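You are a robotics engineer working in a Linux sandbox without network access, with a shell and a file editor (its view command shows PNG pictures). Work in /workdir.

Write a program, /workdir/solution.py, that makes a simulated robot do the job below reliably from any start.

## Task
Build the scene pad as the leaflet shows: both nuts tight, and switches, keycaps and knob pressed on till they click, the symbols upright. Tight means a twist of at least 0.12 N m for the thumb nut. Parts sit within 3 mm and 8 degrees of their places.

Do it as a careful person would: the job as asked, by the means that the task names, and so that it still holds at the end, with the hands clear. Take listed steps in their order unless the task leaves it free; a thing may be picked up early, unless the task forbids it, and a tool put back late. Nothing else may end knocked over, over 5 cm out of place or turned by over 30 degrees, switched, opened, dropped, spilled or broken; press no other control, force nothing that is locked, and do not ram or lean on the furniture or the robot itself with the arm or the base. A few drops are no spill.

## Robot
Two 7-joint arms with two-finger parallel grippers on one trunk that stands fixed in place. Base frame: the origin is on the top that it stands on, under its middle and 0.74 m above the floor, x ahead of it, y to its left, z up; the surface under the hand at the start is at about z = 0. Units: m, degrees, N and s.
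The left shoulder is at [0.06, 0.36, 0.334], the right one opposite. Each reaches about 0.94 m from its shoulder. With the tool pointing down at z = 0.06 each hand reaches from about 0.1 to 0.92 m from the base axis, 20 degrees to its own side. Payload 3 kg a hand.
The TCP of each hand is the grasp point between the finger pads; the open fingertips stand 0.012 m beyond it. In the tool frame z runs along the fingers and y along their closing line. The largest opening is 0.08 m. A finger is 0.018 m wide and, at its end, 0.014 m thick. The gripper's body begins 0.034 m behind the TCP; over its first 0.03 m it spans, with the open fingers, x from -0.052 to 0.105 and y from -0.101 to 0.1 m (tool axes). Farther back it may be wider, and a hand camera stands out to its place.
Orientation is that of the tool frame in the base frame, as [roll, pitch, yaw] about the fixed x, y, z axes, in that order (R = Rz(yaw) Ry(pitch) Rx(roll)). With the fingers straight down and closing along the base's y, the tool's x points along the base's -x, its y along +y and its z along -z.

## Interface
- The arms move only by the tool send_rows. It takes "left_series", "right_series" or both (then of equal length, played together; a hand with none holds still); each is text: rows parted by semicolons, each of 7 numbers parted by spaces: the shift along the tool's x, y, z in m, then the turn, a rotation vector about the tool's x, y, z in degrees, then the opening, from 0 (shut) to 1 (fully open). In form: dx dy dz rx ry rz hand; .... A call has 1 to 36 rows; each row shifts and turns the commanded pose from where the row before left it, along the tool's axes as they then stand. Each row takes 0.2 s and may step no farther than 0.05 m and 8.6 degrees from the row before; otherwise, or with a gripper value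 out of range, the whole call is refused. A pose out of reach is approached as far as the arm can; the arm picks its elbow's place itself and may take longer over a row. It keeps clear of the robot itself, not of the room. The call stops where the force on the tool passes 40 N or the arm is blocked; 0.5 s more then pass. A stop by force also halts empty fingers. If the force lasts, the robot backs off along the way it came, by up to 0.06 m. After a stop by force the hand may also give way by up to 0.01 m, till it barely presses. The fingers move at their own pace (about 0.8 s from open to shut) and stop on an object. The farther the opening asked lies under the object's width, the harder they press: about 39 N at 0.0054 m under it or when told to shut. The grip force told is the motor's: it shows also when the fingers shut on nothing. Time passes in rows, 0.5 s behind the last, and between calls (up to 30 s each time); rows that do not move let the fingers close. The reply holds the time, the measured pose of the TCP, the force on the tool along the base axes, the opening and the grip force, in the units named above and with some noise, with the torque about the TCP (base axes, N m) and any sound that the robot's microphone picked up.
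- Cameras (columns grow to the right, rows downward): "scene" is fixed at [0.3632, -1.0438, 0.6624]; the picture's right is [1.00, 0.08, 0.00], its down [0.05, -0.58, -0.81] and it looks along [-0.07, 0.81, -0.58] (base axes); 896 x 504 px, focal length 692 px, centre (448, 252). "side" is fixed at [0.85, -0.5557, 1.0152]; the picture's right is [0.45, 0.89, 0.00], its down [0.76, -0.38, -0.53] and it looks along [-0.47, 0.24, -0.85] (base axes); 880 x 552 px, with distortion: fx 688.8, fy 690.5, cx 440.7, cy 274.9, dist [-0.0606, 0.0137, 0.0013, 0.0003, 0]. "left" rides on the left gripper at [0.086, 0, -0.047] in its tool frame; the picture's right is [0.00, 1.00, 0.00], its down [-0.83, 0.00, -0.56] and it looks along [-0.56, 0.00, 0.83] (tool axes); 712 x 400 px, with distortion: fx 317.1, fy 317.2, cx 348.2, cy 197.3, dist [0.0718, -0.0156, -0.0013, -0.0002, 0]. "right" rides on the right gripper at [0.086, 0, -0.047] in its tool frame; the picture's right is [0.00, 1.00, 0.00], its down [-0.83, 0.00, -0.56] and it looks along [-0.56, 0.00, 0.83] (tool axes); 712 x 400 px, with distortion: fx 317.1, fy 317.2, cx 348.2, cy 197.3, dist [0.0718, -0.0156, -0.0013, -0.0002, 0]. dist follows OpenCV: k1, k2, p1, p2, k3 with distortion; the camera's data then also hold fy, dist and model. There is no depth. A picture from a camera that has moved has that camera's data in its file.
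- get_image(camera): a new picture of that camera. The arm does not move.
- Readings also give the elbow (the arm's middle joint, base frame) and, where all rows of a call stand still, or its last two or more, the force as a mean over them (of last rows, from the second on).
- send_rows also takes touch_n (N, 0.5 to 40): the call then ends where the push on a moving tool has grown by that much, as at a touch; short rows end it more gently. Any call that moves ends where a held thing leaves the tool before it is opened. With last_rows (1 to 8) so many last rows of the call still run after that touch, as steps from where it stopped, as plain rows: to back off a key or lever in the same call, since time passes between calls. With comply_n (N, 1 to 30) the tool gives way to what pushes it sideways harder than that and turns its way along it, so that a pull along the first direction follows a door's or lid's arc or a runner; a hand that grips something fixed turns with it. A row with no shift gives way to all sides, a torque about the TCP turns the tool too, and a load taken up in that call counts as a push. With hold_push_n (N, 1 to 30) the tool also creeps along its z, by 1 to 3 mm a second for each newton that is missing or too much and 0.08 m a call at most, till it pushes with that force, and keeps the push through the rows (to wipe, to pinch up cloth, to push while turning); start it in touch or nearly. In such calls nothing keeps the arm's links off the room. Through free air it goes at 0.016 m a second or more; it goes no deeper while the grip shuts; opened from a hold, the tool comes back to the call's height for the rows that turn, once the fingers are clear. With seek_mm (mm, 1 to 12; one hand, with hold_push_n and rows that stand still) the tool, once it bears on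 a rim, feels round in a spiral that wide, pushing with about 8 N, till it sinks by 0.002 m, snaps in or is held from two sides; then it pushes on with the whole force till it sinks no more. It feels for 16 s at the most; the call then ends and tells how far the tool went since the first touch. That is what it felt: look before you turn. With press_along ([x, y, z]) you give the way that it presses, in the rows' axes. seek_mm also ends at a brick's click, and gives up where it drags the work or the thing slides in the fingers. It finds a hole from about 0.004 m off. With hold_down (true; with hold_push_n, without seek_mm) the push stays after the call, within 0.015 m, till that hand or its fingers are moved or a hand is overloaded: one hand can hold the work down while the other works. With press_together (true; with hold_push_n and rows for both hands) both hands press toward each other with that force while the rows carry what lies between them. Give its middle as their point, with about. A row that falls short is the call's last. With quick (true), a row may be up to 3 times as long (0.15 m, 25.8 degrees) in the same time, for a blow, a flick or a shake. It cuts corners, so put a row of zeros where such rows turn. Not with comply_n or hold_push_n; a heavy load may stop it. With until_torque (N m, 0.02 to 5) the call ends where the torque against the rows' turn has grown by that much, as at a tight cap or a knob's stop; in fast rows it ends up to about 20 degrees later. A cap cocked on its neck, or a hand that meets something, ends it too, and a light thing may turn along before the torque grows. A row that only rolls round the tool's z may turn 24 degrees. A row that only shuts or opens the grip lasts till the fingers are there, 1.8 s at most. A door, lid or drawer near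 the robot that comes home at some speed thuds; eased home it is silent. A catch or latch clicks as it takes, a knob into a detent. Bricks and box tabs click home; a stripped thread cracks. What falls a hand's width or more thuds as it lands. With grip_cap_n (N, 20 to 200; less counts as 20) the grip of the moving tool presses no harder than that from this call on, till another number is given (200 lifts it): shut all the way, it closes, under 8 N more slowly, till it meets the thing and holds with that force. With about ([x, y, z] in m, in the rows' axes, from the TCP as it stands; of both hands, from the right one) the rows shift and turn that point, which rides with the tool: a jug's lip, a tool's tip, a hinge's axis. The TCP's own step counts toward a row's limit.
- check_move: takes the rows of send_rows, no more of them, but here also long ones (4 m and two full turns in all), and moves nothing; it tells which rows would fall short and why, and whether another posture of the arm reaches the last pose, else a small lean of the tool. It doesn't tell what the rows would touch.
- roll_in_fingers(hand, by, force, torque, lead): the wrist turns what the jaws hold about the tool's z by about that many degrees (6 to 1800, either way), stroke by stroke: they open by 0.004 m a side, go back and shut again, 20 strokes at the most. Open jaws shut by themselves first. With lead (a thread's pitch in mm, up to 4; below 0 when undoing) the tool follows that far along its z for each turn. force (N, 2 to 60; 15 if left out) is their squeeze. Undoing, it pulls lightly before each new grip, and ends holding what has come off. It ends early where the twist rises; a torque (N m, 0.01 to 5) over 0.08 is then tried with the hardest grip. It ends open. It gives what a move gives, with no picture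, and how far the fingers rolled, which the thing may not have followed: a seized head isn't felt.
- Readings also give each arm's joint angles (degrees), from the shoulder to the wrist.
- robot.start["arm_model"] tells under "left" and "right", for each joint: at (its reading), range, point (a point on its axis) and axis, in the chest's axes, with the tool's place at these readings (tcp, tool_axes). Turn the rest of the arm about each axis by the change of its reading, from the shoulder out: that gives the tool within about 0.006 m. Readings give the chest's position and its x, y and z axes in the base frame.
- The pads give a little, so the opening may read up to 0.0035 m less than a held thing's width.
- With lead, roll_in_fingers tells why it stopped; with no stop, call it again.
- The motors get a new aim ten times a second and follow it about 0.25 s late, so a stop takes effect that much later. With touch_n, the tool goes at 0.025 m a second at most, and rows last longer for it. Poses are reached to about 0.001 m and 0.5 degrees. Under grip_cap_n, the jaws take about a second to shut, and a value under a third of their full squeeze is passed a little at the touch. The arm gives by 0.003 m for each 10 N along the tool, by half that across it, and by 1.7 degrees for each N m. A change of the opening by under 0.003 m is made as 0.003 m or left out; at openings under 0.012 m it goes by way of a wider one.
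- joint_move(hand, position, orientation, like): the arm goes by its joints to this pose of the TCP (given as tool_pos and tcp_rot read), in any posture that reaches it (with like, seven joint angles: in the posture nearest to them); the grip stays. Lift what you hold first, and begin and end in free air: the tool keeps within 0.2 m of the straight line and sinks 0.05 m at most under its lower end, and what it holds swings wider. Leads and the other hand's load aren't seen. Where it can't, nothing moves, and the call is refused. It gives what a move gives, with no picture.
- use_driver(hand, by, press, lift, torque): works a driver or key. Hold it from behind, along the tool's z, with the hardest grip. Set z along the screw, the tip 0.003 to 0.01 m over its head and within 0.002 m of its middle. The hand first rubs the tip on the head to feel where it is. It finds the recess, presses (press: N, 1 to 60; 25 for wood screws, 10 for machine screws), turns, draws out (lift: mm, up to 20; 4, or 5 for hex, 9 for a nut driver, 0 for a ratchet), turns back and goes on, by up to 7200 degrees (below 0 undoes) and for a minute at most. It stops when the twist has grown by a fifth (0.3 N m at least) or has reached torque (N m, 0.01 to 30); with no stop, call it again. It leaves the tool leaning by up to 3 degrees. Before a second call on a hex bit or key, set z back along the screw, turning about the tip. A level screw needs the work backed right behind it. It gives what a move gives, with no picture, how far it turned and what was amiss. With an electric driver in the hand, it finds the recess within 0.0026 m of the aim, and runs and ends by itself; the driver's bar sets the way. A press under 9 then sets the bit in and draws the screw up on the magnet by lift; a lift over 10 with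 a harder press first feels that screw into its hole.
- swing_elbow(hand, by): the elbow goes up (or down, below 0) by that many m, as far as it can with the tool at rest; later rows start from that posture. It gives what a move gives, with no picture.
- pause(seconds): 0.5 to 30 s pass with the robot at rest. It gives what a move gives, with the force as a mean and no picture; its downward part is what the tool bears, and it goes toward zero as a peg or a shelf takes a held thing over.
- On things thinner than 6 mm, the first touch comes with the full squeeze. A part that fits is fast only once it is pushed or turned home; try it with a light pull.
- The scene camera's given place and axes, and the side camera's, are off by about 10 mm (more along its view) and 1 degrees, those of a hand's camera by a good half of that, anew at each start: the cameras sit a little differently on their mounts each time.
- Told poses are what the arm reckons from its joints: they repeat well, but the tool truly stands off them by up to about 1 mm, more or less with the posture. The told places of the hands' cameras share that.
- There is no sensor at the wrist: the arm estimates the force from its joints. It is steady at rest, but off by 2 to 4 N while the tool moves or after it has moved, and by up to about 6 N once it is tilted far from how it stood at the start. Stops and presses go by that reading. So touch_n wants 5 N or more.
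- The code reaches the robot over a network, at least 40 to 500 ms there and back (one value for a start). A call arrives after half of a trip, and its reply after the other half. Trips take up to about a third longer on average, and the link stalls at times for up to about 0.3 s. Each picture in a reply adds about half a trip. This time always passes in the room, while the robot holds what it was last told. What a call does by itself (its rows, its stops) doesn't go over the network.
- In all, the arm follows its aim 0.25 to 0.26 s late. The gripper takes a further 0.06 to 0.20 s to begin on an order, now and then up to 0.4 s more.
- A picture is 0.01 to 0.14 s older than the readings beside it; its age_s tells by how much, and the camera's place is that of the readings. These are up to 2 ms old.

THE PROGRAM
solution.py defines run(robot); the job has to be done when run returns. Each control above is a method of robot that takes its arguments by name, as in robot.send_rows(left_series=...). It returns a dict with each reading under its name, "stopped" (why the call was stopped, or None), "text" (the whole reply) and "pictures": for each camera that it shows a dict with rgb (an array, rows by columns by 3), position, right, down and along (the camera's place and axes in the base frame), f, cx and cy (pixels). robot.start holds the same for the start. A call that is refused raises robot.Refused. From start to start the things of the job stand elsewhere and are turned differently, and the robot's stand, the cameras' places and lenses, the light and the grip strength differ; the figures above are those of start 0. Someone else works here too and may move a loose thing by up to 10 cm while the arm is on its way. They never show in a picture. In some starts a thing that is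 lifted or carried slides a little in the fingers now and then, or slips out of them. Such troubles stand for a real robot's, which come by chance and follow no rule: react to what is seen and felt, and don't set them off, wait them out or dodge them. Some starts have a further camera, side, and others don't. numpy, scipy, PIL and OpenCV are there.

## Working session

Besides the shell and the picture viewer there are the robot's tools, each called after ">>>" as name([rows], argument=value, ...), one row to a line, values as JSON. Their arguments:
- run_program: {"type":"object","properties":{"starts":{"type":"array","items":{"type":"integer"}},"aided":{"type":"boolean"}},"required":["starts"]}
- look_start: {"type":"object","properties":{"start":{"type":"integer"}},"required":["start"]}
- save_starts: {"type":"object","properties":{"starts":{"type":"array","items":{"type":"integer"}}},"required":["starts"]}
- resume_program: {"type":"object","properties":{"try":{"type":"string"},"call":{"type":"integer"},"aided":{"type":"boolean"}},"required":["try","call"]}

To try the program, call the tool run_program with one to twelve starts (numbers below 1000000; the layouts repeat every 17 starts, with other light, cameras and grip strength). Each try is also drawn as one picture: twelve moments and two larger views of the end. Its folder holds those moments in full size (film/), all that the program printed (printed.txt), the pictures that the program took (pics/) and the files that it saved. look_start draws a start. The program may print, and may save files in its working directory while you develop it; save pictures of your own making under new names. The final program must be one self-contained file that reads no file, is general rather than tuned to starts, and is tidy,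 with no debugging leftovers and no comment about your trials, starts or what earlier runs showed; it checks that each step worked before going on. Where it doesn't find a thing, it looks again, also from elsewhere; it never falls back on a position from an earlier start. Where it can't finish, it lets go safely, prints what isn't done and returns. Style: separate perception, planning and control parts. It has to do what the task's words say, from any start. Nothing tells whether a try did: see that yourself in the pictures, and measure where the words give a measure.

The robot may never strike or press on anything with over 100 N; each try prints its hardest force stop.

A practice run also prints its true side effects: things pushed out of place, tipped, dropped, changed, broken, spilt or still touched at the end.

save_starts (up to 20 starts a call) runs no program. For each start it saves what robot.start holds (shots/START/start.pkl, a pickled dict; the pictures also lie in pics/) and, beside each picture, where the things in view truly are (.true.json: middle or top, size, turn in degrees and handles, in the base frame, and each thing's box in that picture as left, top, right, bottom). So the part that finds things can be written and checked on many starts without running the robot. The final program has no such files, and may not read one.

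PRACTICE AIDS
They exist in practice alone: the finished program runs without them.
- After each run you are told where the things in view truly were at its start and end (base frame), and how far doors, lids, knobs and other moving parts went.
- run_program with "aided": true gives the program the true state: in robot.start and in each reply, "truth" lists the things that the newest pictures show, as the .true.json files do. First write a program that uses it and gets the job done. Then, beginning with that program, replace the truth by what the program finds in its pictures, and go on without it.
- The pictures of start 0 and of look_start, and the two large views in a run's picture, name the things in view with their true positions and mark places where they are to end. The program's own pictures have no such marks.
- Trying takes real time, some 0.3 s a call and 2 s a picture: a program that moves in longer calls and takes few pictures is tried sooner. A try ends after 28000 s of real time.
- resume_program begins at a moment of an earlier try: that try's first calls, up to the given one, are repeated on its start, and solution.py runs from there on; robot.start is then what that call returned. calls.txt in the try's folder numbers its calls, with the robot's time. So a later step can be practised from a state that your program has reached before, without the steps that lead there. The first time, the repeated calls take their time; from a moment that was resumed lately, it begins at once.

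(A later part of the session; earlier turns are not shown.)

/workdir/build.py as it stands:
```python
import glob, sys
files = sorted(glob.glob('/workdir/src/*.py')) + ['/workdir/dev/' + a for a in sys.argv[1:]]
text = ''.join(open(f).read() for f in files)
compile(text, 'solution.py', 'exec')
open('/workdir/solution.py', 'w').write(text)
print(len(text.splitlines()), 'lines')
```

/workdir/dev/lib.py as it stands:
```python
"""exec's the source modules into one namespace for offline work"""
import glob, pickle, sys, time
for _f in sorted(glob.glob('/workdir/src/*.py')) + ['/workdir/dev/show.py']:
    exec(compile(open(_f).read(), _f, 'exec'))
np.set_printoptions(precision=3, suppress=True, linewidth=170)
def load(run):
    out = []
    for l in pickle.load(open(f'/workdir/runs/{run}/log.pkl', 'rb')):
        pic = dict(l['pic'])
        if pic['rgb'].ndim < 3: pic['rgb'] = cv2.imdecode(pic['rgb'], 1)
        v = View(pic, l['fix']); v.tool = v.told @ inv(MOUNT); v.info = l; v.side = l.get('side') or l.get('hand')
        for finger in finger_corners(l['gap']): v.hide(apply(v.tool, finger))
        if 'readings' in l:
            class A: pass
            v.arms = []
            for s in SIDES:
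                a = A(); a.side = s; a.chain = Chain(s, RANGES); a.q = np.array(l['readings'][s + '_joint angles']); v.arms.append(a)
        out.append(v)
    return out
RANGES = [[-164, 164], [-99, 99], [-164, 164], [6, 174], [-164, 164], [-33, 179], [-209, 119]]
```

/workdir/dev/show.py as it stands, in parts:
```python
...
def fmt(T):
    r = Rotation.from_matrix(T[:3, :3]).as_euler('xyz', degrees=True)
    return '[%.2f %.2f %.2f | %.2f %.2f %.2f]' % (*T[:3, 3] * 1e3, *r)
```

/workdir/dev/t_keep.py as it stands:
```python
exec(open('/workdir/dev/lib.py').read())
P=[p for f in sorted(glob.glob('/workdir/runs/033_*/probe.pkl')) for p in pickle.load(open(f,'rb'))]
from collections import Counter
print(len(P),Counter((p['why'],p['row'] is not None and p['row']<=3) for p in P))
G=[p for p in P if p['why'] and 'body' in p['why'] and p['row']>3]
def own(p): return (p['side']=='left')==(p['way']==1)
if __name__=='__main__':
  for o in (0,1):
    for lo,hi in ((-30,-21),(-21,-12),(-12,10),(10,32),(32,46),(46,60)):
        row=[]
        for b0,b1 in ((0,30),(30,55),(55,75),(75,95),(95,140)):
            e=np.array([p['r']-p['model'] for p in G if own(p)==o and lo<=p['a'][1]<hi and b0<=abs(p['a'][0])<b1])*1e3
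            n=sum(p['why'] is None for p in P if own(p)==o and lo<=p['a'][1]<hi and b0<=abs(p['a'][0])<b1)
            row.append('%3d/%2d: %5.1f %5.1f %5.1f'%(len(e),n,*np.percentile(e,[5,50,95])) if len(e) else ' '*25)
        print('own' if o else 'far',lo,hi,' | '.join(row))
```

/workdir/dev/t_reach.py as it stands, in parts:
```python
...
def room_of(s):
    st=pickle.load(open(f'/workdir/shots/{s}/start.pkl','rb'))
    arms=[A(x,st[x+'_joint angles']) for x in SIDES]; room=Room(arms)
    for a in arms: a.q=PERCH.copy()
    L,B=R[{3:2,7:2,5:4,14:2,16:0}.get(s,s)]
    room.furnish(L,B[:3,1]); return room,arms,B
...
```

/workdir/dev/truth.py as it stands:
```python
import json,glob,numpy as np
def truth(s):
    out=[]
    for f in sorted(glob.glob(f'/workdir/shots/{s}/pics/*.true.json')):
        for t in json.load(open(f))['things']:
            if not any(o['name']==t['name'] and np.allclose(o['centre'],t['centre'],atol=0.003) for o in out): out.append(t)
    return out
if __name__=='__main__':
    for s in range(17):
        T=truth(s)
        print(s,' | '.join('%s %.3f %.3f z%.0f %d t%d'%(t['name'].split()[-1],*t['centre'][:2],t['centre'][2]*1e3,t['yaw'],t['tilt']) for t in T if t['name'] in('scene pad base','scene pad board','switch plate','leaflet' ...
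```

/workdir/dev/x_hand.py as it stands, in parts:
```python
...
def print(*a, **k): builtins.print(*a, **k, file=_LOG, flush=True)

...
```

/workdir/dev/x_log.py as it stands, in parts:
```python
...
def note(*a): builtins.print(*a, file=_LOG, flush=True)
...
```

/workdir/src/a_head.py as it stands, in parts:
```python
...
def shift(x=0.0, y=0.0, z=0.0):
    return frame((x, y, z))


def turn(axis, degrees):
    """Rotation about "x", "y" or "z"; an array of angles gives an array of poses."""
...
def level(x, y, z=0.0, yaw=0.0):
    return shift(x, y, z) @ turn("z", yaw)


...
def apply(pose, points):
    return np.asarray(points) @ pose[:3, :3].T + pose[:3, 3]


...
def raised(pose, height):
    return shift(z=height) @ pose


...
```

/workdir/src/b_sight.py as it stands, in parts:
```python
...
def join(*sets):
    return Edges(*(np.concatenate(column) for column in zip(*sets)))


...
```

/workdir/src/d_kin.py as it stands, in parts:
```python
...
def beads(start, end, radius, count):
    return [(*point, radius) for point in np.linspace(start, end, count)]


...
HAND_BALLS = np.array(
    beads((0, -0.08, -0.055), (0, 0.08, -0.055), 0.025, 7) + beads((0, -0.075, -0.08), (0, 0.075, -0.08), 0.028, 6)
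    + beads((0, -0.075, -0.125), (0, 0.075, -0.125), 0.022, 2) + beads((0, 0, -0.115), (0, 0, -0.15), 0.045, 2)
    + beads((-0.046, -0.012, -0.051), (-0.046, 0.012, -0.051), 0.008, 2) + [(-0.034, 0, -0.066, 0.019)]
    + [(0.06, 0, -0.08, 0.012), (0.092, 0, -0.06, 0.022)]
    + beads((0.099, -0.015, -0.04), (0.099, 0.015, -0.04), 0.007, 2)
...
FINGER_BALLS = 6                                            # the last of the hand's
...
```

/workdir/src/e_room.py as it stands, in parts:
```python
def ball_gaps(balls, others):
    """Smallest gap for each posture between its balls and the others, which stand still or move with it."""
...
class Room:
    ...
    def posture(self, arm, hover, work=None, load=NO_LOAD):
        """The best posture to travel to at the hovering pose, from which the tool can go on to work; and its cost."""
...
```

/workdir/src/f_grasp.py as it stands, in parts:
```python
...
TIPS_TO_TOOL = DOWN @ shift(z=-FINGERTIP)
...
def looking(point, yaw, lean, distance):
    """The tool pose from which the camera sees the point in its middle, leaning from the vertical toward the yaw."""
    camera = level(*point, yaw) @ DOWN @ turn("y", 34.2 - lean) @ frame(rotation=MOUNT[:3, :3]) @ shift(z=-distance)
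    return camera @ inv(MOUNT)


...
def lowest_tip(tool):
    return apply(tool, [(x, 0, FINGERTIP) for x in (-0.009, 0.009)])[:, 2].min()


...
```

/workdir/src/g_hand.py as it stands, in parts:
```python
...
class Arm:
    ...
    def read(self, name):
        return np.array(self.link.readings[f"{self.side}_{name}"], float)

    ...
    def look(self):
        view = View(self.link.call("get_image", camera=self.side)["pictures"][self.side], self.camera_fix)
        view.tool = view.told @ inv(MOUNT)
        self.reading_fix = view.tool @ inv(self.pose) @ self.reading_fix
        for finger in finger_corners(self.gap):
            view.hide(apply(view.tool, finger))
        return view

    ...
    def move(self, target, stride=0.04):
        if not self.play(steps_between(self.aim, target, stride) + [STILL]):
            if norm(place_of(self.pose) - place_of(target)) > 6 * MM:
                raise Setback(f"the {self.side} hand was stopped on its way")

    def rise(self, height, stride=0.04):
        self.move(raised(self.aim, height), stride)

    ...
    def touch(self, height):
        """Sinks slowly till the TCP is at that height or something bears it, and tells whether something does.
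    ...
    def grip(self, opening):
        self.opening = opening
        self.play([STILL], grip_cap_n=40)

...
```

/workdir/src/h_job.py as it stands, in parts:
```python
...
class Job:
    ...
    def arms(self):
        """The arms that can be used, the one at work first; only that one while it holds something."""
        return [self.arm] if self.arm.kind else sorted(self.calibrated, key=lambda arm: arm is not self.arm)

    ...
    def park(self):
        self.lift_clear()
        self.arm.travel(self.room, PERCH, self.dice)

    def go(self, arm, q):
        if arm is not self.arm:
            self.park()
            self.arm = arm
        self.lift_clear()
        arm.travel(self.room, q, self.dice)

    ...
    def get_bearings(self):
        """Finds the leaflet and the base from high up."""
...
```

View /workdir/tmp/v.png

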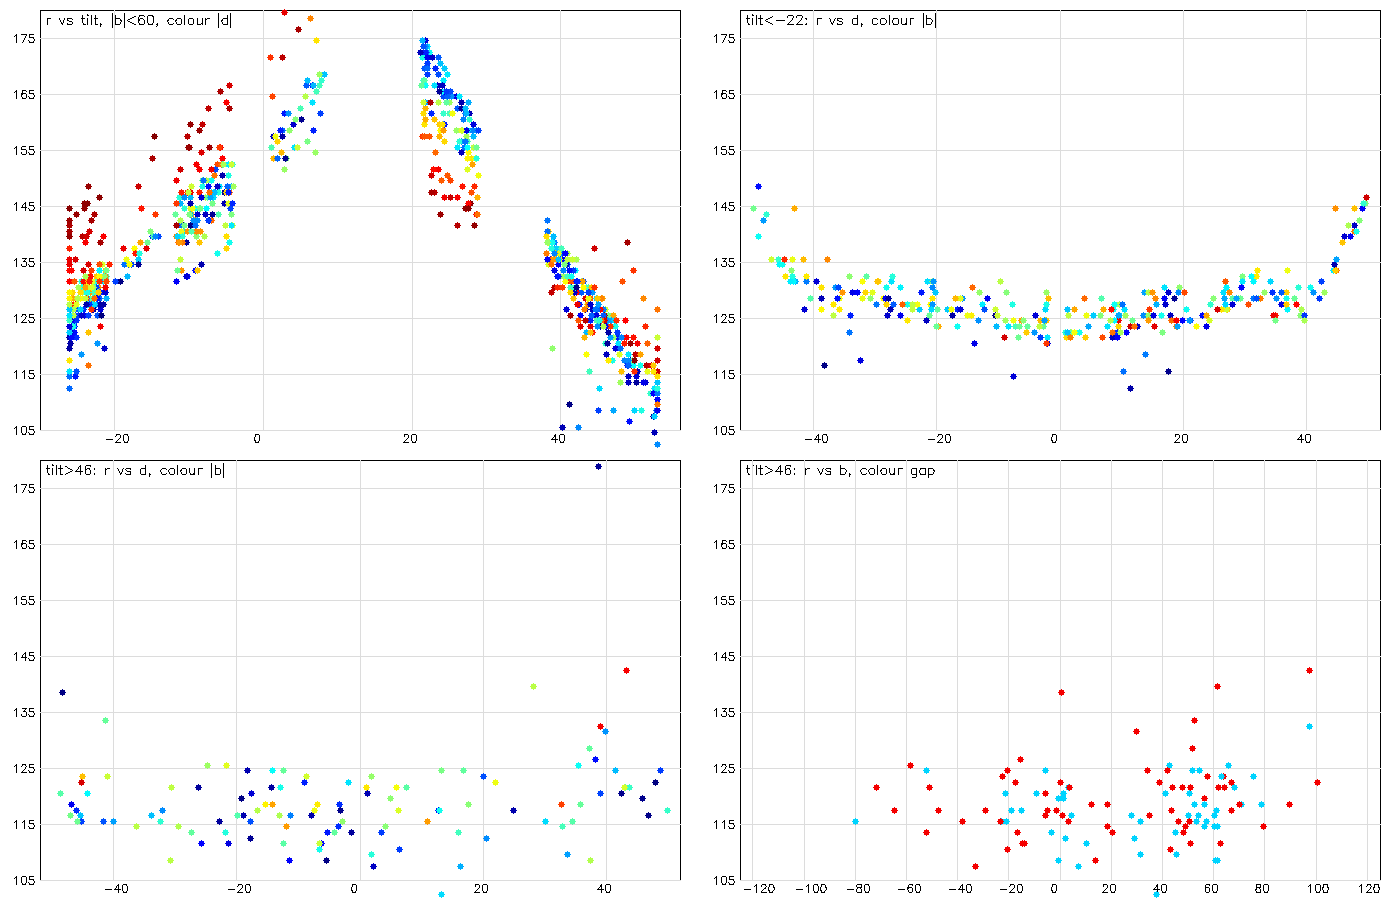

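```bash
cd /workdir; cat > dev/t_keep2.py <<'E'
exec(open('/workdir/dev/t_keep.py').read().split("if __name__")[0])
from scipy.optimize import least_squares
def local(p):
    T=shift(-0.06,-0.36*p['way'])@p['tool']; return T
TG=np.array([local(p) for p in G]); TN=np.array([local(p) for p in P if p['why'] is None])
def model(x):
    x=x*1e-3
    hand=(beads((0,-x[0],x[1]),(0,x[0],x[1]),x[2],7)+beads((0,-x[3],x[4]),(0,x[3],x[4]),x[5],6)
      +beads((x[6],-x[7],x[8]),(x[6],x[7],x[8]),x[9],3)+[(x[10],0,x[11],x[12])]+beads((x[13],-x[14],x[15]),(x[13],x[14],x[15]),x[16],2)
      +beads((x[17],-x[18],x[19]),(x[17],x[18],x[19]),x[20],3))
    foot=(beads((x[21],0,x[22]),(x[21],0,x[23]),x[24],4)+[(x[25],0,x[26],x[27])]+beads((x[28],0,x[29]),(x[30],0,x[31]),x[32],2)
      +beads((x[33],-x[34],0),(x[35],-x[36],0),x[37],6)+beads((x[33],x[34],0),(x[35],x[36],0),x[37],6)+beads((0,0,0.144),(0,0,0.204),x[38],3))
    return np.array(hand),np.array(foot)
x0=np.array([80,-55,25, 75,-80,28, -46,12,-51,8, -34,-66,19, 90,8,-60,15, 99,15,-40,7,  0,10,75,68, 0,110,56, -50,50,-90,45,68, 0,70,-135,50,20, 56.])
sg=np.array([3,2,1.5, 3,3,2, 2,6,3,2, 3,3,3, 3,5,4,3, 1,5,2,1,  3,10,15,3, 5,15,5, 10,10,10,10,8, 15,10,10,10,8, 2.])
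def gaps(T,hand,foot):
    M=hand[:,:3]@T[:,:3,:3].transpose(0,2,1)+T[:,None,:3,3]
    return ball_gaps(np.concatenate([M,np.broadcast_to(hand[:,3:],M.shape[:2]+(1,))],2),foot)*1e3
def res(z):
    hand,foot=model(z[:-1])
    return np.r_[gaps(TG,hand,foot)-z[-1],np.minimum(0,gaps(TN,hand,foot)-z[-1]),2*(z[:-1]-x0)/sg,(z[-1]-33)/3]
r=least_squares(res,np.r_[x0,33],loss='soft_l1',f_scale=0.7,diff_step=None,x_scale=np.r_[sg,3],max_nfev=60)
print(r.x.round(1)); e=res(r.x)[:len(G)]; print(np.percentile(e,[1,5,25,50,75,95,99]).round(1))
hand,foot=model(r.x[:-1]); print((hand*1e3).round(1)); print((foot*1e3).round(1))
for lo,hi in ((-30,-21),(-21,-12),(-12,10),(10,32),(32,46),(46,60)):
    row=[]
    for b0,b1 in ((0,30),(30,55),(55,75),(75,95),(95,140)):
        m=np.array([lo<=p['a'][1]<hi and b0<=abs(p['a'][0])<b1 for p in G])
        row.append('%3d: %5.1f %5.1f %5.1f'%(m.sum(),*np.percentile(e[m],[5,50,95])) if m.any() else ' '*22)
    print(lo,hi,' | '.join(row))
for p,x in zip(G,e):
    if x>4: print(p['side'],p['way'],np.round(p['a'],2),p['gap'],'%.0f %.1f'%(p['r']*1e3,x),p['q'].round())
E
time python dev/t_keep2.py
```

```text
1680 Counter({("the arm would meet the robot's body", False): 1392, (None, False): 132, ("the arm would meet the robot's body", True): 75, ('the arm is stretched', True): 19, ('joint 4 at its end (1 is at the shoulder)', False): 18, ('the arm would meet the other arm', False): 11, ('joint 6, 7 at its end (1 is at the shoulder)', True): 11, ('joint 4 at its end (1 is at the shoulder)', True): 6, ('joint 5 at its end (1 is at the shoulder)', True): 4, ('joint 3 at its end (1 is at the shoulder)', True): 3, ('joint 2, 4 at its end (1 is at the shoulder)', False): 3, ('joint 1, 4 at its end (1 is at the shoulder)', True): 2, ('joint 2, 7 at its end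 (1 is at the shoulder)', True): 1, ('joint 1, 4 at its end (1 is at the shoulder)', False): 1, ('joint 3, 4 at its end (1 is at the shoulder)', False): 1, ('joint 2, 4 at its end (1 is at the shoulder)', True): 1})
[  85.8  -50.1   25.9   75.2  -81.3   32.   -46.5   14.5  -46.2   10.6  -34.   -66.    19.    96.1    7.6  -62.6   13.8   98.6   10.4  -53.     4.2   -0.2    8.7   78.
   60.2    1.2  101.3   59.4  -65.8   74.5  -63.1   45.    54.6   27.2   72.5 -133.5   32.3   18.8   60.5   35.5]
[-13.5  -8.   -1.5   0.3   1.8   4.1   9.8]
[[  0.  -85.8 -50.1  25.9]
 [  0.  -57.2 -50.1  25.9]
 [  0.  -28.6 -50.1  25.9]
 [  0.    0.  -50.1  25.9]
 [  0.   28.6 -50.1  25.9]
 [  0.   57.2 -50.1  25.9]
 [  0.   85.8 -50.1  25.9]
 [  0.  -75.2 -81.3  32. ]
 [  0.  -45.1 -81.3  32. ]
 [  0.  -15.  -81.3  32. ]
 [  0.   15.  -81.3  32. ]
 [  0.   45.1 -81.3  32. ]
 [  0.   75.2 -81.3  32. ]
 [-46.5 -14.5 -46.2  10.6]
 [-46.5   0.  -46.2  10.6]
 [-46.5  14.5 -46.2  10.6]
 [-34.    0.  -66.   19. ]
 [ 96.1  -7.6 -62.6  13.8]
 [ 96.1   7.6 -62.6  13.8]
 [ 98.6 -10.4 -53.    4.2]
 [ 98.6   0.  -53.    4.2]
 [ 98.6  10.4 -53.    4.2]]
[[  -0.2    0.     8.7   60.2]
 [  -0.2    0.    31.8   60.2]
 [  -0.2    0.    54.9   60.2]
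 [  -0.2    0.    78.    60.2]
 [   1.2    0.   101.3   59.4]
 [ -65.8    0.    74.5   54.6]
 [ -63.1    0.    45.    54.6]
 [  27.2  -72.5    0.    18.8]
 [  -4.9  -64.4    0.    18.8]
 [ -37.1  -56.4    0.    18.8]
 [ -69.2  -48.4    0.    18.8]
 [-101.4  -40.3    0.    18.8]
 [-133.5  -32.3    0.    18.8]
 [  27.2   72.5    0.    18.8]
 [  -4.9   64.4    0.    18.8]
 [ -37.1   56.4    0.    18.8]
 [ -69.2   48.4    0.    18.8]
 [-101.4   40.3    0.    18.8]
 [-133.5   32.3    0.    18.8]
 [   0.     0.   144.    60.5]
 [   0.     0.   174.    60.5]
 [   0.     0.   204.    60.5]]
-30 -21 100:  -9.9  -1.0   1.7 | 143:  -2.5   0.6   2.8 | 115:  -2.1   0.8   3.0 |  58:  -2.2  -0.4   2.0 |  11:  -3.3  -1.7   0.1
-21 -12  19:  -3.5   0.2   2.6 |   8:   0.1   0.8   2.3 |  18:  -0.1   1.0   2.0 |  15:  -2.9  -0.5   1.1 |   6:  -3.7  -2.4   0.2
-12 10  60:  -4.8  -1.9   1.0 |  95:  -9.1  -0.1   6.3 | 120: -11.0   2.0   6.1 |  33: -14.0   0.0   2.4 |  36: -13.5  -3.1   1.6
10 32  76:  -4.8  -0.4   2.2 |  58:  -6.3   0.8   4.3 |  29:  -1.7   1.8   3.6 |  19:  -0.3   1.3   3.1 |   6:   1.3   3.4   9.2
32 46  67: -21.2  -1.6   3.2 |  89:  -4.2   1.2   3.4 |  51: -11.8   0.5   3.9 |  16:  -5.1  -0.2   3.2 |                       
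46 60  54:  -6.3   0.5   7.6 |  47:  -6.3   2.2   9.3 |  32:  -6.4   2.5   7.5 |   8:  -4.6   4.0   9.4 |   3:  -1.5   0.0   2.9
left 1 [-52.78  51.3   41.82   0.04   0.  ] 0.03 123 7.6 [ 68.  12.  -2. 150.   1.  68.  -1.]
right -1 [-102.38   26.71   47.17    0.      0.  ] 0.03 157 5.8 [-73.  -5. -35. 168.  -5.  42.   4.]
right -1 [ 75.5   51.9  -45.12   0.02   0.  ] 0.03 123 8.2 [ 76.  12.  -3. 150.   1.  68.  -1.]
right -1 [ 82.88  53.   -34.24   0.03   0.  ] 0.03 121 10.0 [ 76.  12.  -3. 150.   1.  68.  -1.]
right -1 [ 67.57  53.   -21.69   0.04   0.  ] 0.08 115 5.1 [ 76.  12.  -3. 150.   1.  68.  -1.]
right -1 [ 79.65  52.02 -11.93   0.     0.  ] 0.08 114 4.2 [ 76.  12.  -3. 150.   1.  68.  -1.]
right -1 [ 79.01  48.45 -27.98   0.03   0.  ] 0.08 123 4.3 [ 76.  12.  -3. 150.   1.  68.  -1.]
left 1 [-98.54  -8.02 -36.47   0.     0.  ] 0.03 174 5.5 [ -17.  -14.  117.  159. -153.  -26.  -34.]
left 1 [-107.48   25.04   33.45    0.      0.  ] 0.08 170 10.3 [ 82.  -5.  13. 169.   2.  41.  -1.]
left 1 [-51.15  -6.4  -27.93   0.     0.  ] 0.03 151 4.1 [ 112.   11.  -64.  161. -158.  -24.  -29.]
left 1 [-52.91  -5.53  -2.23   0.     0.  ] 0.03 150 4.1 [ 112.   11.  -64.  161. -158.  -24.  -29.]
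left 1 [-68.06  -4.7  -48.84   0.     0.  ] 0.08 171 4.4 [ 112.   11.  -64.  161. -158.  -24.  -29.]
left 1 [-58.59  -6.48  -9.98   0.02   0.  ] 0.08 151 4.2 [ 112.   11.  -64.  161. -158.  -24.  -29.]
left 1 [-63.4   -4.41 -29.73   0.02   0.  ] 0.08 153 4.2 [ 112.   11.  -64.  161. -158.  -24.  -29.]
left 1 [-53.52  -9.69  28.99   0.02   0.  ] 0.08 148 4.3 [ 112.   11.  -64.  161. -158.  -24.  -29.]
left 1 [ 1.32 53.   45.91  0.02  0.  ] 0.03 119 5.9 [ -3.  12.  -5. 150.   1.  68.  -1.]
left 1 [-21.45  51.69  39.09   0.02   0.  ] 0.03 120 5.5 [ 14.  12.  -4. 150.   1.  68.  -1.]
left 1 [-22.75  52.52 -17.83   0.02   0.  ] 0.03 115 4.6 [ 14.  12.  -4. 150.   1.  68.  -1.]
left 1 [  0.69  48.96 -48.29   0.02   0.  ] 0.08 138 18.7 [ 14.  12.  -4. 150.   1.  68.  -1.]
left -1 [61.46 53.   28.19  0.    0.  ] 0.08 139 28.8 [ -1.  59.  63. 142.   4.  -6.  92.]
right 1 [-50.81  24.76 -17.86   0.     0.  ] 0.03 168 4.4 [ 69.  31.  -0. 115.  45.  35.  68.]
right 1 [-34.95  21.89  22.16   0.02   0.  ] 0.08 172 5.4 [ 69.  31.  -0. 115.  45.  35.  68.]
right 1 [-40.    24.34  16.32   0.     0.  ] 0.08 169 4.2 [ 69.  31.  -0. 115.  45.  35.  68.]
right 1 [-29.02  22.31  19.31   0.02   0.  ] 0.08 172 5.0 [ 69.  31.  -0. 115.  45.  35.  68.]
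right 1 [-60.03   1.77  34.43   0.02   0.  ] 0.03 166 8.2 [ 78.  29.   3. 118.  -8.  38. -33.]
right 1 [-52.94   2.82  45.03   0.03   0.  ] 0.03 179 5.5 [ 78.  29.   3. 118.  -8.  38. -33.]
right 1 [-69.47   8.04  19.58   0.02   0.  ] 0.08 168 6.6 [ 78.  29.   3. 118.  -8.  38. -33.]
right 1 [-53.66   5.76  10.79   0.02   0.  ] 0.08 166 6.6 [ 78.  29.   3. 118.  -8.  38. -33.]
right 1 [-70.08   7.23 -27.78   0.03   0.  ] 0.08 165 6.1 [ 78.  29.   3. 118.  -8.  38. -33.]
right 1 [-65.85   3.3   30.4    0.02   0.  ] 0.08 164 8.7 [ 78.  29.   3. 118.  -8.  38. -33.]
right 1 [-52.89   6.57   7.71   0.05   0.  ] 0.08 166 6.1 [ 78.  29.   3. 118.  -8.  38. -33.]
right 1 [-63.56  -6.18  16.46   0.     0.  ] 0.08 152 4.4 [ 81.  22.   3. 131.   7.  20. -33.]
right 1 [-45.74  38.25 -12.11   0.     0.  ] 0.03 142 4.3 [ 55.  34.  10. 113.  58.  43.  51.]
right 1 [-29.95  45.57  35.56   0.     0.  ] 0.08 128 4.2 [ 55.  34.  10. 113.  58.  43.  51.]
right 1 [-37.88  38.37 -33.97   0.     0.  ] 0.08 140 4.6 [ 55.  34.  10. 113.  58.  43.  51.]
right 1 [-60.31 -26.   -39.51   0.04   0.  ] 0.08 136 9.8 [ 58.  20.  25. 135.  46.  10. -82.]
right 1 [-61.58 -23.71  25.13   0.05   0.  ] 0.08 132 4.0 [ 58.  20.  25. 135.  46.  10. -82.]
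left -1 [ 61.85 -26.    40.29   0.06   0.  ] 0.08 134 6.8 [ 51.  20.  35. 142.  40.  -0. -66.]
left -1 [19.3  44.48 46.23  0.02  0.  ] 0.08 137 11.3 [ 56.  36.   9. 110.  57.  45.  51.]
left 1 [-22.55  48.7  -43.83   0.03   0.  ] 0.03 124 4.7 [ 15.  12.  -5. 150.   1.  68.  -1.]
left 1 [-15.5   53.    38.19   0.02   0.  ] 0.08 126 13.9 [ 15.  12.  -5. 150.   1.  68.  -1.]
left -1 [44.85 53.   28.71  0.04  0.  ] 0.08 121 10.1 [ -1.  60.  61. 143.  -5.  -9. 101.]
left -1 [ 62.09  49.91 -30.63   0.01   0.  ] 0.08 121 4.1 [ -1.  60.  61. 143.  -5.  -9. 101.]
right -1 [-113.15   26.8    42.85    0.      0.  ] 0.08 164 4.2 [-104.   -5.    5.  169.    1.   41.   -1.]
right -1 [ 20.86  44.51 -41.39   0.04   0.  ] 0.08 130 4.1 [ 38.   6.  -8. 157.   1.  60.  -1.]
left -1 [47.56 41.59 28.64  0.    0.  ] 0.03 135 4.0 [ 32.  37.  35. 118.  45.  30.  59.]
left -1 [ 63.26  53.   -41.05   0.02   0.  ] 0.03 123 10.5 [ -1.  60.  62. 134.   0.   6.  90.]
left -1 [51.06 53.   25.92  0.03  0.  ] 0.03 114 4.1 [ -1.  60.  62. 134.   0.   6.  90.]
left -1 [51.85 51.07 37.23  0.02  0.  ] 0.08 128 12.6 [ -1.  60.  62. 134.   0.   6.  90.]
right 1 [-73.25   7.14  35.59   0.     0.  ] 0.08 179 9.9 [ 81.  28.   1. 119.  -6.  38. -29.]
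right 1 [-70.16   3.03  49.06   0.     0.  ] 0.08 184 4.9 [ 81.  28.   1. 119.  -6.  38. -29.]
right 1 [-53.51  22.52 -47.93   0.04   0.  ] 0.03 163 14.3 [ 73.  24.   2. 130.  61.  21.  71.]
left 1 [64.43 50.74 42.95  0.02  0.  ] 0.08 121 4.6 [-68.  12.  -7. 150.   2.  68.  -2.]
left -1 [ 43.84   7.6  -22.02   0.02   0.  ] 0.03 166 5.4 [ 75.  32.   5. 113. -10.  39. -44.]
left -1 [ 54.     8.71 -35.82   0.02   0.  ] 0.03 184 11.9 [ 75.  32.   5. 113. -10.  39. -44.]
left -1 [ 44.26   8.55 -46.3    0.02   0.  ] 0.03 193 8.5 [ 75.  32.   5. 113. -10.  39. -44.]
left -1 [ 53.53   6.29 -37.35   0.03   0.  ] 0.08 178 9.2 [ 75.  32.   5. 113. -10.  39. -44.]
left -1 [ 63.98   4.45 -32.14   0.     0.  ] 0.03 168 4.9 [ 81.  30.   0. 116.  -6.  38. -40.]
left -1 [ 55.15   5.62 -27.67   0.02   0.  ] 0.03 164 6.1 [ 81.  30.   0. 116.  -6.  38. -40.]
left -1 [56.46  7.14 22.22  0.04  0.  ] 0.03 165 4.7 [ 81.  30.   0. 116.  -6.  38. -40.]
left -1 [ 47.03   6.7  -15.45   0.02   0.  ] 0.03 166 5.4 [ 81.  30.   0. 116.  -6.  38. -40.]
left -1 [ 40.65   7.15 -32.61   0.02   0.  ] 0.03 174 8.9 [ 81.  30.   0. 116.  -6.  38. -40.]
left -1 [ 59.27   7.54 -26.63   0.02   0.  ] 0.08 168 8.4 [ 81.  30.   0. 116.  -6.  38. -40.]
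left -1 [ 67.01   3.67 -37.02   0.02   0.  ] 0.08 172 8.1 [ 81.  30.   0. 116.  -6.  38. -40.]
left -1 [ 43.94   1.02 -41.45   0.02   0.  ] 0.08 171 4.9 [ 81.  30.   0. 116.  -6.  38. -40.]
right -1 [29.93 48.22 39.95  0.02  0.  ] 0.08 131 10.6 [ 46.  12.  -3. 150.   1.  68.  -1.]
right -1 [48.37 53.   16.05  0.    0.  ] 0.08 113 4.7 [ 46.  12.  -3. 150.   1.  68.  -1.]
right -1 [ 34.79  52.45 -33.92   0.     0.  ] 0.08 116 4.3 [ 46.  12.  -3. 150.   1.  68.  -1.]
right -1 [ 52.5   49.78 -41.36   0.02   0.  ] 0.08 133 15.1 [ 46.  12.  -3. 150.   1.  68.  -1.]
right -1 [67.17 23.52 20.63  0.01  0.  ] 0.03 169 4.9 [ 59.  -5.  12. 169.   2.  41.  -1.]
left 1 [-60.53  -5.53  11.78   0.06   0.  ] 0.03 151 4.1 [ 17.  11.  61. 160. 159. -24.  27.]
left 1 [-39.96  -5.4   27.29   0.     0.  ] 0.03 152 4.0 [ -2.  11.  59. 160. 160. -24.  26.]
left 1 [-51.07  -9.82   2.39   0.     0.  ] 0.08 145 4.0 [ -2.  11.  59. 160. 160. -24.  26.]
left 1 [-62.07  39.27  27.61   0.     0.  ] 0.03 140 5.0 [ 71.   6.  -6. 157.   1.  59.  -1.]
left 1 [-67.17  41.93  27.17   0.     0.  ] 0.08 135 4.5 [ 71.   6.  -6. 157.   1.  59.  -1.]
right -1 [52.93 22.03 17.24  0.    0.  ] 0.03 173 4.3 [ 50.  -5.  10. 169.   2.  41.  -1.]
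right 1 [-45.84  23.79 -15.74   0.02   0.  ] 0.08 170 4.3 [ 64.  29.   6. 119.  44.  30.  71.]
right 1 [-37.41  23.5   10.96   0.02   0.  ] 0.08 171 4.1 [ 64.  29.   6. 119.  44.  30.  71.]
right 1 [-57.64 -26.   -42.17   0.05   0.  ] 0.08 137 8.9 [ 64.  21.  14. 130.  46.  18. -91.]
right -1 [61.78 44.97 23.    0.    0.  ] 0.03 129 4.0 [ 80.   6.  -6. 157.   1.  59.  -0.]
right -1 [ 82.93  38.39 -49.53   0.02   0.  ] 0.08 139 6.5 [ 80.   6.  -6. 157.   1.  59.  -0.]
real	0m10.052s
user	0m12.339s
sys	0m1.738s
```

```bash
cd /workdir; cat > tmp/a.py <<'E'
exec(open('/workdir/dev/t_keep2.py').read().split("print(r.x")[0])
import re
e=res(r.x)[:len(G)]
S=np.array([[float(v) for v in re.search(r'short by ([\d.]+) m and ([\d.]+) deg',p['text']).groups()] for p in G])
print(Counter(S[:,0].tolist()).most_common(12)); print(Counter(S[:,1].tolist()).most_common(8))
k=0
for p,x,s in zip(G,e,S):
    if x<-8 and k<25: k+=1; print(p['side'],p['way'],np.round(p['a'],2),p['gap'],'%.0f %.1f'%(p['r']*1e3,x),p['q'].round(),s,p['text'][27:70])
E
python tmp/a.py
```

```text
1680 Counter({("the arm would meet the robot's body", False): 1392, (None, False): 132, ("the arm would meet the robot's body", True): 75, ('the arm is stretched', True): 19, ('joint 4 at its end (1 is at the shoulder)', False): 18, ('the arm would meet the other arm', False): 11, ('joint 6, 7 at its end (1 is at the shoulder)', True): 11, ('joint 4 at its end (1 is at the shoulder)', True): 6, ('joint 5 at its end (1 is at the shoulder)', True): 4, ('joint 3 at its end (1 is at the shoulder)', True): 3, ('joint 2, 4 at its end (1 is at the shoulder)', False): 3, ('joint 1, 4 at its end (1 is at the shoulder)', True): 2, ('joint 2, 7 at its end (1 is at the shoulder)', True): 1, ('joint 1, 4 at its end (1 is at the shoulder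)', False): 1, ('joint 3, 4 at its end (1 is at the shoulder)', False): 1, ('joint 2, 4 at its end (1 is at the shoulder)', True): 1})
[(0.004, 700), (0.003, 692)]
[(0.0, 1391), (1.0, 1)]
left 1 [-41.93  43.85 -21.98   0.06   0.  ] 0.08 115 -12.4 [ 57.   6.  -8. 157.   1.  59.  -1.] [0.004 0.   ]  row 19, 20, 21, 22, 23, 24, 25, 26, 27, 28
right -1 [-92.74 -10.29  27.82   0.02   0.  ] 0.03 130 -12.9 [ -51.   14.  -65.  159. -153.  -26.  -34.] [0.004 0.   ] : row 30, 31, 32, 33, 34, 35 (row 30: the a
right -1 [-102.43   -9.67   18.      0.      0.  ] 0.03 130 -13.9 [ -51.   14.  -65.  159. -153.  -26.  -34.] [0.003 0.   ] : row 33, 34, 35 (row 33: the arm would mee
right -1 [-98.5  -10.59   9.17   0.     0.  ] 0.03 129 -12.7 [ -51.   14.  -65.  159. -153.  -26.  -34.] [0.003 0.   ] : row 31, 32, 33, 34, 35 (row 31: the arm w
right -1 [-105.95  -10.98   36.14    0.02    0.  ] 0.08 133 -8.4 [ -51.   14.  -65.  159. -153.  -26.  -34.] [0.003 0.   ] : row 28, 29, 30, 31, 32, 33, 34, 35 (row 2
right -1 [-93.76  -7.94  21.6    0.     0.  ] 0.08 132 -13.7 [ -51.   14.  -65.  159. -153.  -26.  -34.] [0.003 0.   ] : row 31, 32, 33, 34, 35 (row 31: the arm w
right -1 [-120.36   -4.43   30.58    0.06    0.  ] 0.08 136 -11.8 [ -51.   14.  -65.  159. -153.  -26.  -34.] [0.004 0.   ] : row 26, 27, 28, 29, 30, 31, 32, 33, 34, 3
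right -1 [-96.08  -5.07  47.48   0.05   0.  ] 0.08 152 -10.6 [ -51.   14.  -65.  159. -153.  -26.  -34.] [0.003 0.   ] : row 29, 30, 31, 32, 33, 34, 35 (row 29: t
right -1 [-95.35 -11.56  46.24   0.05   0.  ] 0.08 140 -9.5 [ -51.   14.  -65.  159. -153.  -26.  -34.] [0.004 0.   ] : row 30, 31, 32, 33, 34, 35 (row 30: the a
left 1 [ 2.33 49.16 -6.87  0.04  0.  ] 0.03 106 -10.0 [ 14.  12.  -4. 150.   1.  68.  -1.] [0.004 0.   ]  row 27, 28, 29, 30, 31, 32, 33, 34, 35 (ro
left -1 [46.37 47.02 14.6   0.06  0.  ] 0.08 108 -12.5 [ -1.  59.  63. 142.   4.  -6.  92.] [0.003 0.   ]  row 17, 18, 19, 20, 21, 22, 23, 24, 25, 26
right 1 [-24.8   41.12   0.25   0.06   0.  ] 0.03 109 -22.5 [ 55.  34.  10. 113.  58.  43.  51.] [0.004 0.   ] : row 28, 29, 30, 31, 32, 33, 34, 35 (row 2
left -1 [28.62 44.99 -1.31  0.05  0.  ] 0.08 98 -25.8 [ 56.  36.   9. 110.  57.  45.  51.] [0.003 0.   ]  row 34, 35 (row 34: the arm would meet the
left 1 [ 1.2  40.14 -2.63  0.06  0.  ] 0.03 105 -28.7 [ -3.   6. -12. 157.   2.  60.  -1.] [0.004 0.   ]  row 34, 35 (row 34: the arm would meet the
left 1 [ 14.36  38.92 -25.99   0.05   0.  ] 0.08 119 -18.4 [ -3.   6. -12. 157.   2.  60.  -1.] [0.004 0.   ]  row 33, 34, 35 (row 33: the arm would meet
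right 1 [-62.85  44.45 -16.49   0.05   0.  ] 0.03 111 -15.8 [ 10.  48.  60. 147.  12. -19. 104.] [0.004 0.   ] : row 28, 29, 30, 31, 32, 33, 34, 35 (row 2
right -1 [-66.61  -5.16  -6.94   0.02   0.  ] 0.03 136 -11.7 [-111.   10.   58.  160.  160.  -24.   26.] [0.003 0.   ] : row 29, 30, 31, 32, 33, 34, 35 (row 29: t
right -1 [-55.56  -9.04  -6.85   0.     0.  ] 0.03 133 -9.8 [-111.   10.   58.  160.  160.  -24.   26.] [0.003 0.   ] : row 27, 28, 29, 30, 31, 32, 33, 34, 35 (r
right -1 [-60.76  -4.17  -3.15   0.02   0.  ] 0.03 137 -10.7 [-111.   10.   58.  160.  160.  -24.   26.] [0.003 0.   ] : row 28, 29, 30, 31, 32, 33, 34, 35 (row 2
right -1 [-48.88 -10.93 -36.44   0.04   0.  ] 0.03 133 -8.8 [-111.   10.   58.  160.  160.  -24.   26.] [0.004 0.   ] : row 24, 25, 26, 27, 28, 29, 30, 31, 32, 3
right -1 [-46.56  -4.19 -28.37   0.04   0.  ] 0.03 141 -8.6 [-111.   10.   58.  160.  160.  -24.   26.] [0.004 0.   ] : row 25, 26, 27, 28, 29, 30, 31, 32, 33, 3
right -1 [-63.42  -4.03 -12.44   0.     0.  ] 0.03 139 -10.6 [-111.   10.   58.  160.  160.  -24.   26.] [0.003 0.   ] : row 28, 29, 30, 31, 32, 33, 34, 35 (row 2
right -1 [-59.43  -6.09 -19.66   0.03   0.  ] 0.03 136 -12.0 [-111.   10.   58.  160.  160.  -24.   26.] [0.004 0.   ] : row 29, 30, 31, 32, 33, 34, 35 (row 29: t
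right -1 [-74.5  -11.66   2.     0.     0.  ] 0.08 128 -11.0 [-111.   10.   58.  160.  160.  -24.   26.] [0.003 0.   ] : row 28, 29, 30, 31, 32, 33, 34, 35 (row 2
right -1 [-49.48 -11.51  24.27   0.     0.  ] 0.08 133 -9.1 [-111.   10.   58.  160.  160.  -24.   26.] [0.003 0.   ] : row 25, 26, 27, 28, 29, 30, 31, 32, 33, 3
```

```bash
cd /workdir; cat > dev/y6.py <<'E'

def _run(robot):
    job = Job(robot); job.get_bearings(); room = job.room; room.clutter = None
    arm = room.arms[0]; other = room.arms[1]
    arm.grip(0.03)
    for t in (0, 15, 30, 40, 45, 48, 51, 54, 57, 60, 66, 0, -12, -19, -23, -26, -29, -33):
        T = level(0.42, 0.36, 0, 180 if t > 0 else 0) @ turn('y', t) @ TIPS_TO_TOOL
        T = raised(T, -lowest_tip(T))
        q, _ = room.posture(arm, raised(T, 0.13))
        if t in (0, 15, -12): job.go(arm, q)
        arm.move(raised(T, 0.04), 0.02)
        hit = arm.touch(T[2, 3] - 0.006)
        balls = apply(arm.pose, HAND_BALLS[:-FINGER_BALLS, :3])[:, 2] - HAND_BALLS[:-FINGER_BALLS, 3]
        note('TILT', t, hit, fmt(arm.pose), 'lowest tip %.2f' % (lowest_tip(arm.pose) * 1e3), 'lowest ball %.2f #%d' % (balls.min() * 1e3, balls.argmin()), arm.read('force'), arm.read('moment'))
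        if t in (51, 0):
            q, _ = room.posture(other, looking((0.43, 0.36, 0.06), 90, 80, 0.26))
            note('other', q)
        arm.rise(0.04)
    job.park()
E
python build.py show.py x_log.py y6.py
```

```text
2128 lines
```

>>> run_program(starts=[0])

```text
start 0: the program ran to its end; ended at 14 s after 7 calls; force stops 0; side effects: none; picture: runs/034_start0/film.png
truly, at the start (base frame, m): scene pad board middle [0.399, -0.084, 0.012], turned -39.0 degrees; switch plate middle [0.204, 0.007, 0.015], turned -23.0 degrees; thumb nut middle [0.428, -0.256, 0.006], turned 136.0 degrees; thumb nut middle [0.505, -0.188, 0.006], turned 92.0 degrees; key switch middle [0.317, -0.329, 0.008], turned -54.0 degrees; key switch middle [0.395, -0.42, 0.008], turned 49.0 degrees; key switch middle [0.464, -0.313, 0.008], turned 138.0 degrees; key switch middle [0.433, -0.211, 0.008], turned -68.0 degrees; key switch middle [0.258, -0.416, 0.008], turned 111.0 degrees; key switch middle [0.223, -0.282, 0.008], turned 42.0 degrees; record keycap middle [0.217, -0.465, 0.005], turned -7.0 degrees; play keycap middle [0.55, -0.365, 0.005], turned 21.0 degrees; pause keycap middle [0.492, -0.407, 0.005], turned -6.0 degrees; stop keycap middle [0.399, -0.285, 0.005], turned 77.0 degrees; plus keycap middle [0.347, -0.402, 0.005], turned 143.0 degrees; minus keycap middle [0.555, -0.211, 0.005], turned 10.0 degrees
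truly, at the end (base frame, m): scene pad board middle [0.399, -0.084, 0.012], turned -39.0 degrees; switch plate middle [0.204, 0.007, 0.015], turned -23.0 degrees; thumb nut middle [0.428, -0.256, 0.006], turned 136.0 degrees; thumb nut middle [0.505, -0.188, 0.006], turned 92.0 degrees; key switch middle [0.317, -0.329, 0.008], turned -54.0 degrees; key switch middle [0.395, -0.42, 0.008], turned 49.0 degrees; key switch middle [0.464, -0.313, 0.008], turned 138.0 degrees; key switch middle [0.433, -0.211, 0.008], turned -68.0 degrees; key switch middle [0.258, -0.416, 0.008], turned 111.0 degrees; key switch middle [0.223, -0.282, 0.008], turned 42.0 degrees; record keycap middle [0.217, -0.465, 0.005], turned -7.0 degrees; play keycap middle [0.55, -0.365, 0.005], turned 21.0 degrees; pause keycap middle [0.492, -0.407, 0.005], turned -6.0 degrees; stop keycap middle [0.399, -0.285, 0.005], turned 77.0 degrees; plus keycap middle [0.347, -0.402, 0.005], turned 143.0 degrees; minus keycap middle [0.555, -0.211, 0.005], turned 10.0 degrees
Traceback (most recent call last):
  File "solution.py", line 2098, in run
    try: _run(robot)
         ~~~~^^^^^^^
  File "solution.py", line 2119, in _run
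    if t in (0, 15, -12): job.go(arm, q)
                          ~~~~~~^^^^^^^^
  File "solution.py", line 1557, in go
    arm.travel(self.room, q, self.dice)
    ~~~~~~~~~~^^^^^^^^^^^^^^^^^^^^^^^^^
  File "solution.py", line 1505, in travel
    if np.abs(goal - start).max() < 1:
              ~~~~~^~~~~~~
TypeError: unsupported operand type(s) for -: 'NoneType' and 'float'
```

```bash
cd /workdir; grep -E "TILT|SETB|Error|other" runs/034_start0/log.txt; cat runs/034_start0/printed.txt
```

```text
TypeError: unsupported operand type(s) for -: 'NoneType' and 'float'
Traceback (most recent call last):
  File "solution.py", line 2098, in run
    try: _run(robot)
         ~~~~^^^^^^^
  File "solution.py", line 2119, in _run
    if t in (0, 15, -12): job.go(arm, q)
                          ~~~~~~^^^^^^^^
  File "solution.py", line 1557, in go
    arm.travel(self.room, q, self.dice)
    ~~~~~~~~~~^^^^^^^^^^^^^^^^^^^^^^^^^
  File "solution.py", line 1505, in travel
    if np.abs(goal - start).max() < 1:
              ~~~~~^~~~~~~
TypeError: unsupported operand type(s) for -: 'NoneType' and 'float'
```

```bash
cd /workdir; cat > tmp/a.py <<'E'
exec(open('/workdir/dev/t_reach.py').read().split("if __name__=='__main__':\n  for")[0])
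room,arms,B=room_of(0)
for xy in ((0.28,0.2),(0.25,0.25),(0.3,0.15),(0.35,-0.58),(0.3,-0.6)):
  for arm in arms:
    for yaw in range(0,360,45):
        c=[]
        for t in (0,15,45,60,-12,-30):
            T = level(*xy, 0, yaw+(180 if t > 0 else 0)) @ turn('y', t) @ TIPS_TO_TOOL; T = raised(T, -lowest_tip(T))
            c.append(room.posture(arm, raised(T, 0.13),raised(T,0.03))[1])
        if np.isfinite(c).all(): print(xy,arm.side,yaw,np.round(c))
E
python tmp/a.py
```

```text
(0.25, 0.25) right 45 [11. 16. 56. 63. 12. 31.]
(0.35, -0.58) right 0 [17. 49. 57. 66. 38. 72.]
(0.35, -0.58) right 45 [20. 25. 47. 26. 25. 36.]
(0.35, -0.58) right 90 [23. 15. 17. 15. 22. 35.]
(0.35, -0.58) right 135 [24. 22. 11. 10. 24. 21.]
(0.35, -0.58) right 180 [56. 16. 15. 11. 36. 29.]
(0.35, -0.58) right 225 [21. 19. 18. 20. 51. 46.]
(0.35, -0.58) right 270 [20. 43. 64. 65. 35. 60.]
(0.3, -0.6) right 0 [25. 59. 68. 75. 50. 65.]
(0.3, -0.6) right 45 [28. 25. 35. 28. 27. 30.]
(0.3, -0.6) right 90 [30. 17. 19. 13. 21. 38.]
(0.3, -0.6) right 135 [32. 15. 12. 11. 22. 26.]
(0.3, -0.6) right 180 [62. 15. 13. 14. 43. 31.]
(0.3, -0.6) right 225 [28. 25. 25. 23. 54. 48.]
(0.3, -0.6) right 270 [27. 59. 71. 79. 48. 75.]
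```

```bash
cd /workdir; sed -i 's/arm = room.arms\[0\]; other = room.arms\[1\]/arm = room.arms[1]; other = room.arms[0]/; s/level(0.42, 0.36, 0, 180 if t > 0 else 0)/level(0.25, 0.25, 0, 225 if t > 0 else 45)/' dev/y6.py; python - <<'E'
s=open('/workdir/dev/y6.py').read()
i=s.index("        if t in (51, 0):"); j=s.index("        arm.rise(0.04)")
s=s[:i]+"        if t in (51, 0): arm.look()\n"+s[j:]
s=s.replace("q, _ = room.posture(arm, raised(T, 0.13))","q, _ = room.posture(arm, raised(T, 0.13), raised(T, 0.03))")
open('/workdir/dev/y6.py','w').write(s)
E
python build.py show.py x_log.py y6.py
```

```text
2126 lines
```

>>> run_program(starts=[0])

```text
start 0: the program ran to its end; ended at 252 s after 96 calls; force stops 0; side effects: none; picture: runs/035_start0/film.png
truly, at the start (base frame, m): scene pad board middle [0.399, -0.084, 0.012], turned -39.0 degrees; switch plate middle [0.204, 0.007, 0.015], turned -23.0 degrees; thumb nut middle [0.428, -0.256, 0.006], turned 136.0 degrees; thumb nut middle [0.505, -0.188, 0.006], turned 92.0 degrees; key switch middle [0.317, -0.329, 0.008], turned -54.0 degrees; key switch middle [0.395, -0.42, 0.008], turned 49.0 degrees; key switch middle [0.464, -0.313, 0.008], turned 138.0 degrees; key switch middle [0.433, -0.211, 0.008], turned -68.0 degrees; key switch middle [0.258, -0.416, 0.008], turned 111.0 degrees; key switch middle [0.223, -0.282, 0.008], turned 42.0 degrees; record keycap middle [0.217, -0.465, 0.005], turned -7.0 degrees; play keycap middle [0.55, -0.365, 0.005], turned 21.0 degrees; pause keycap middle [0.492, -0.407, 0.005], turned -6.0 degrees; stop keycap middle [0.399, -0.285, 0.005], turned 77.0 degrees; plus keycap middle [0.347, -0.402, 0.005], turned 143.0 degrees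; minus keycap middle [0.555, -0.211, 0.005], turned 10.0 degrees
truly, at the end (base frame, m): scene pad board middle [0.399, -0.084, 0.012], turned -39.0 degrees; switch plate middle [0.204, 0.007, 0.015], turned -23.0 degrees; thumb nut middle [0.428, -0.256, 0.006], turned 136.0 degrees; thumb nut middle [0.505, -0.188, 0.006], turned 92.0 degrees; key switch middle [0.317, -0.329, 0.008], turned -54.0 degrees; key switch middle [0.395, -0.42, 0.008], turned 49.0 degrees; key switch middle [0.464, -0.313, 0.008], turned 138.0 degrees; key switch middle [0.433, -0.211, 0.008], turned -68.0 degrees; key switch middle [0.258, -0.416, 0.008], turned 111.0 degrees; key switch middle [0.223, -0.282, 0.008], turned 42.0 degrees; record keycap middle [0.217, -0.465, 0.005], turned -7.0 degrees; play keycap middle [0.55, -0.365, 0.005], turned 21.0 degrees; pause keycap middle [0.492, -0.407, 0.005], turned -6.0 degrees; stop keycap middle [0.399, -0.285, 0.005], turned 77.0 degrees; plus keycap middle [0.347, -0.402, 0.005], turned 143.0 degrees; minus keycap middle [0.555, -0.211, 0.005], turned 10.0 degrees
```

```bash
cd /workdir; grep -E "TILT|SETB|Error|other" runs/035_start0/log.txt; cat runs/035_start0/printed.txt
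```

```text
TILT 0 True [249.98 250.11 14.20 | 179.90 0.05 -135.14] lowest tip 1.79 lowest ball 44.06 #0 [ 0.4 -0.5  0.7] [0.06 0.27 0.38]
TILT 15 True [247.47 247.96 14.75 | -179.76 -15.00 45.04] lowest tip 0.45 lowest ball 42.56 #6 [ 1.2  0.7 -0.1] [0.09 0.18 0.14]
TILT 30 True [245.17 245.26 15.74 | 179.95 -29.90 45.00] lowest tip 0.51 lowest ball 29.02 #17 [ 1.4  0.1 -1.2] [0.31 0.36 0.35]
TILT 40 True [242.97 243.06 15.54 | -179.93 -39.70 45.17] lowest tip 0.25 lowest ball 17.38 #18 [ 2.8 -1.7 -0.7] [0.48 0.33 0.31]
TILT 45 True [241.97 242.86 15.44 | 179.89 -44.90 45.25] lowest tip 0.30 lowest ball 11.08 #17 [ 1.7 -2.  -1.3] [0.51 0.14 0.41]
TILT 48 True [241.27 242.16 15.64 | 179.80 -47.80 45.33] lowest tip 0.64 lowest ball 7.79 #17 [ 1.5 -1.5 -1.3] [0.44 0.18 0.16]
TILT 51 True [240.47 241.36 15.14 | -179.99 -50.90 45.12] lowest tip 0.33 lowest ball 3.60 #18 [ 1.5 -1.3 -1.2] [0.37 0.08 0.14]
TILT 54 True [240.47 240.23 15.83 | -179.76 -53.87 44.81] lowest tip 1.25 lowest ball 0.72 #18 [ 3.  -2.  -0.1] [0.44 0.33 0.25]
TILT 57 True [241.27 240.93 19.03 | -179.85 -56.77 44.79] lowest tip 4.70 lowest ball 0.48 #18 [ 2.3 -2.6 -0.9] [0.52 0.13 0.41]
TILT 60 True [240.77 241.32 22.33 | 179.96 -59.57 44.88] lowest tip 8.29 lowest ball 0.49 #17 [ 2.  -2.  -0.4] [0.51 0.2  0.37]
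TILT 66 True [240.37 241.41 29.33 | 179.60 -65.67 45.24] lowest tip 16.02 lowest ball 0.39 #17 [ 2.1 -2.4 -0.3] [0.42 0.19 0.38]
TILT 0 True [249.78 250.63 12.94 | -179.98 0.07 -135.08] lowest tip 0.53 lowest ball 42.92 #6 [-0.2 -0.2  1.1] [-0.03  0.15  0.24]
TILT -12 True [249.03 249.55 14.52 | 179.85 12.15 -135.02] lowest tip 0.50 lowest ball 25.75 #22 [0.1 0.8 0.3] [0.18 0.34 0.1 ]
TILT -19 True [248.03 248.25 15.21 | -179.95 18.95 -135.12] lowest tip 0.56 lowest ball 13.89 #23 [ 1.2  0.1 -0.4] [0.35 0.31 0.27]
TILT -23 True [246.73 246.65 15.61 | 179.95 23.05 -135.13] lowest tip 0.67 lowest ball 6.65 #22 [ 0.1 -1.1 -1. ] [0.46 0.38 0.19]
TILT -26 True [246.53 247.25 15.61 | -179.95 25.75 -135.23] lowest tip 0.53 lowest ball 1.62 #23 [ 1.  -1.2 -0.2] [0.44 0.34 0.21]
TILT -29 True [245.33 245.45 15.80 | 179.95 28.85 -135.23] lowest tip 0.60 lowest ball -3.94 #22 [-0.2 -0.2 -1.7] [0.31 0.06 0.07]
TILT -33 True [245.63 245.65 15.90 | 179.95 32.85 -134.94] lowest tip 0.60 lowest ball -11.20 #22 [ 1.5 -1.6  0.6] [0.41 0.39 0.12]
```

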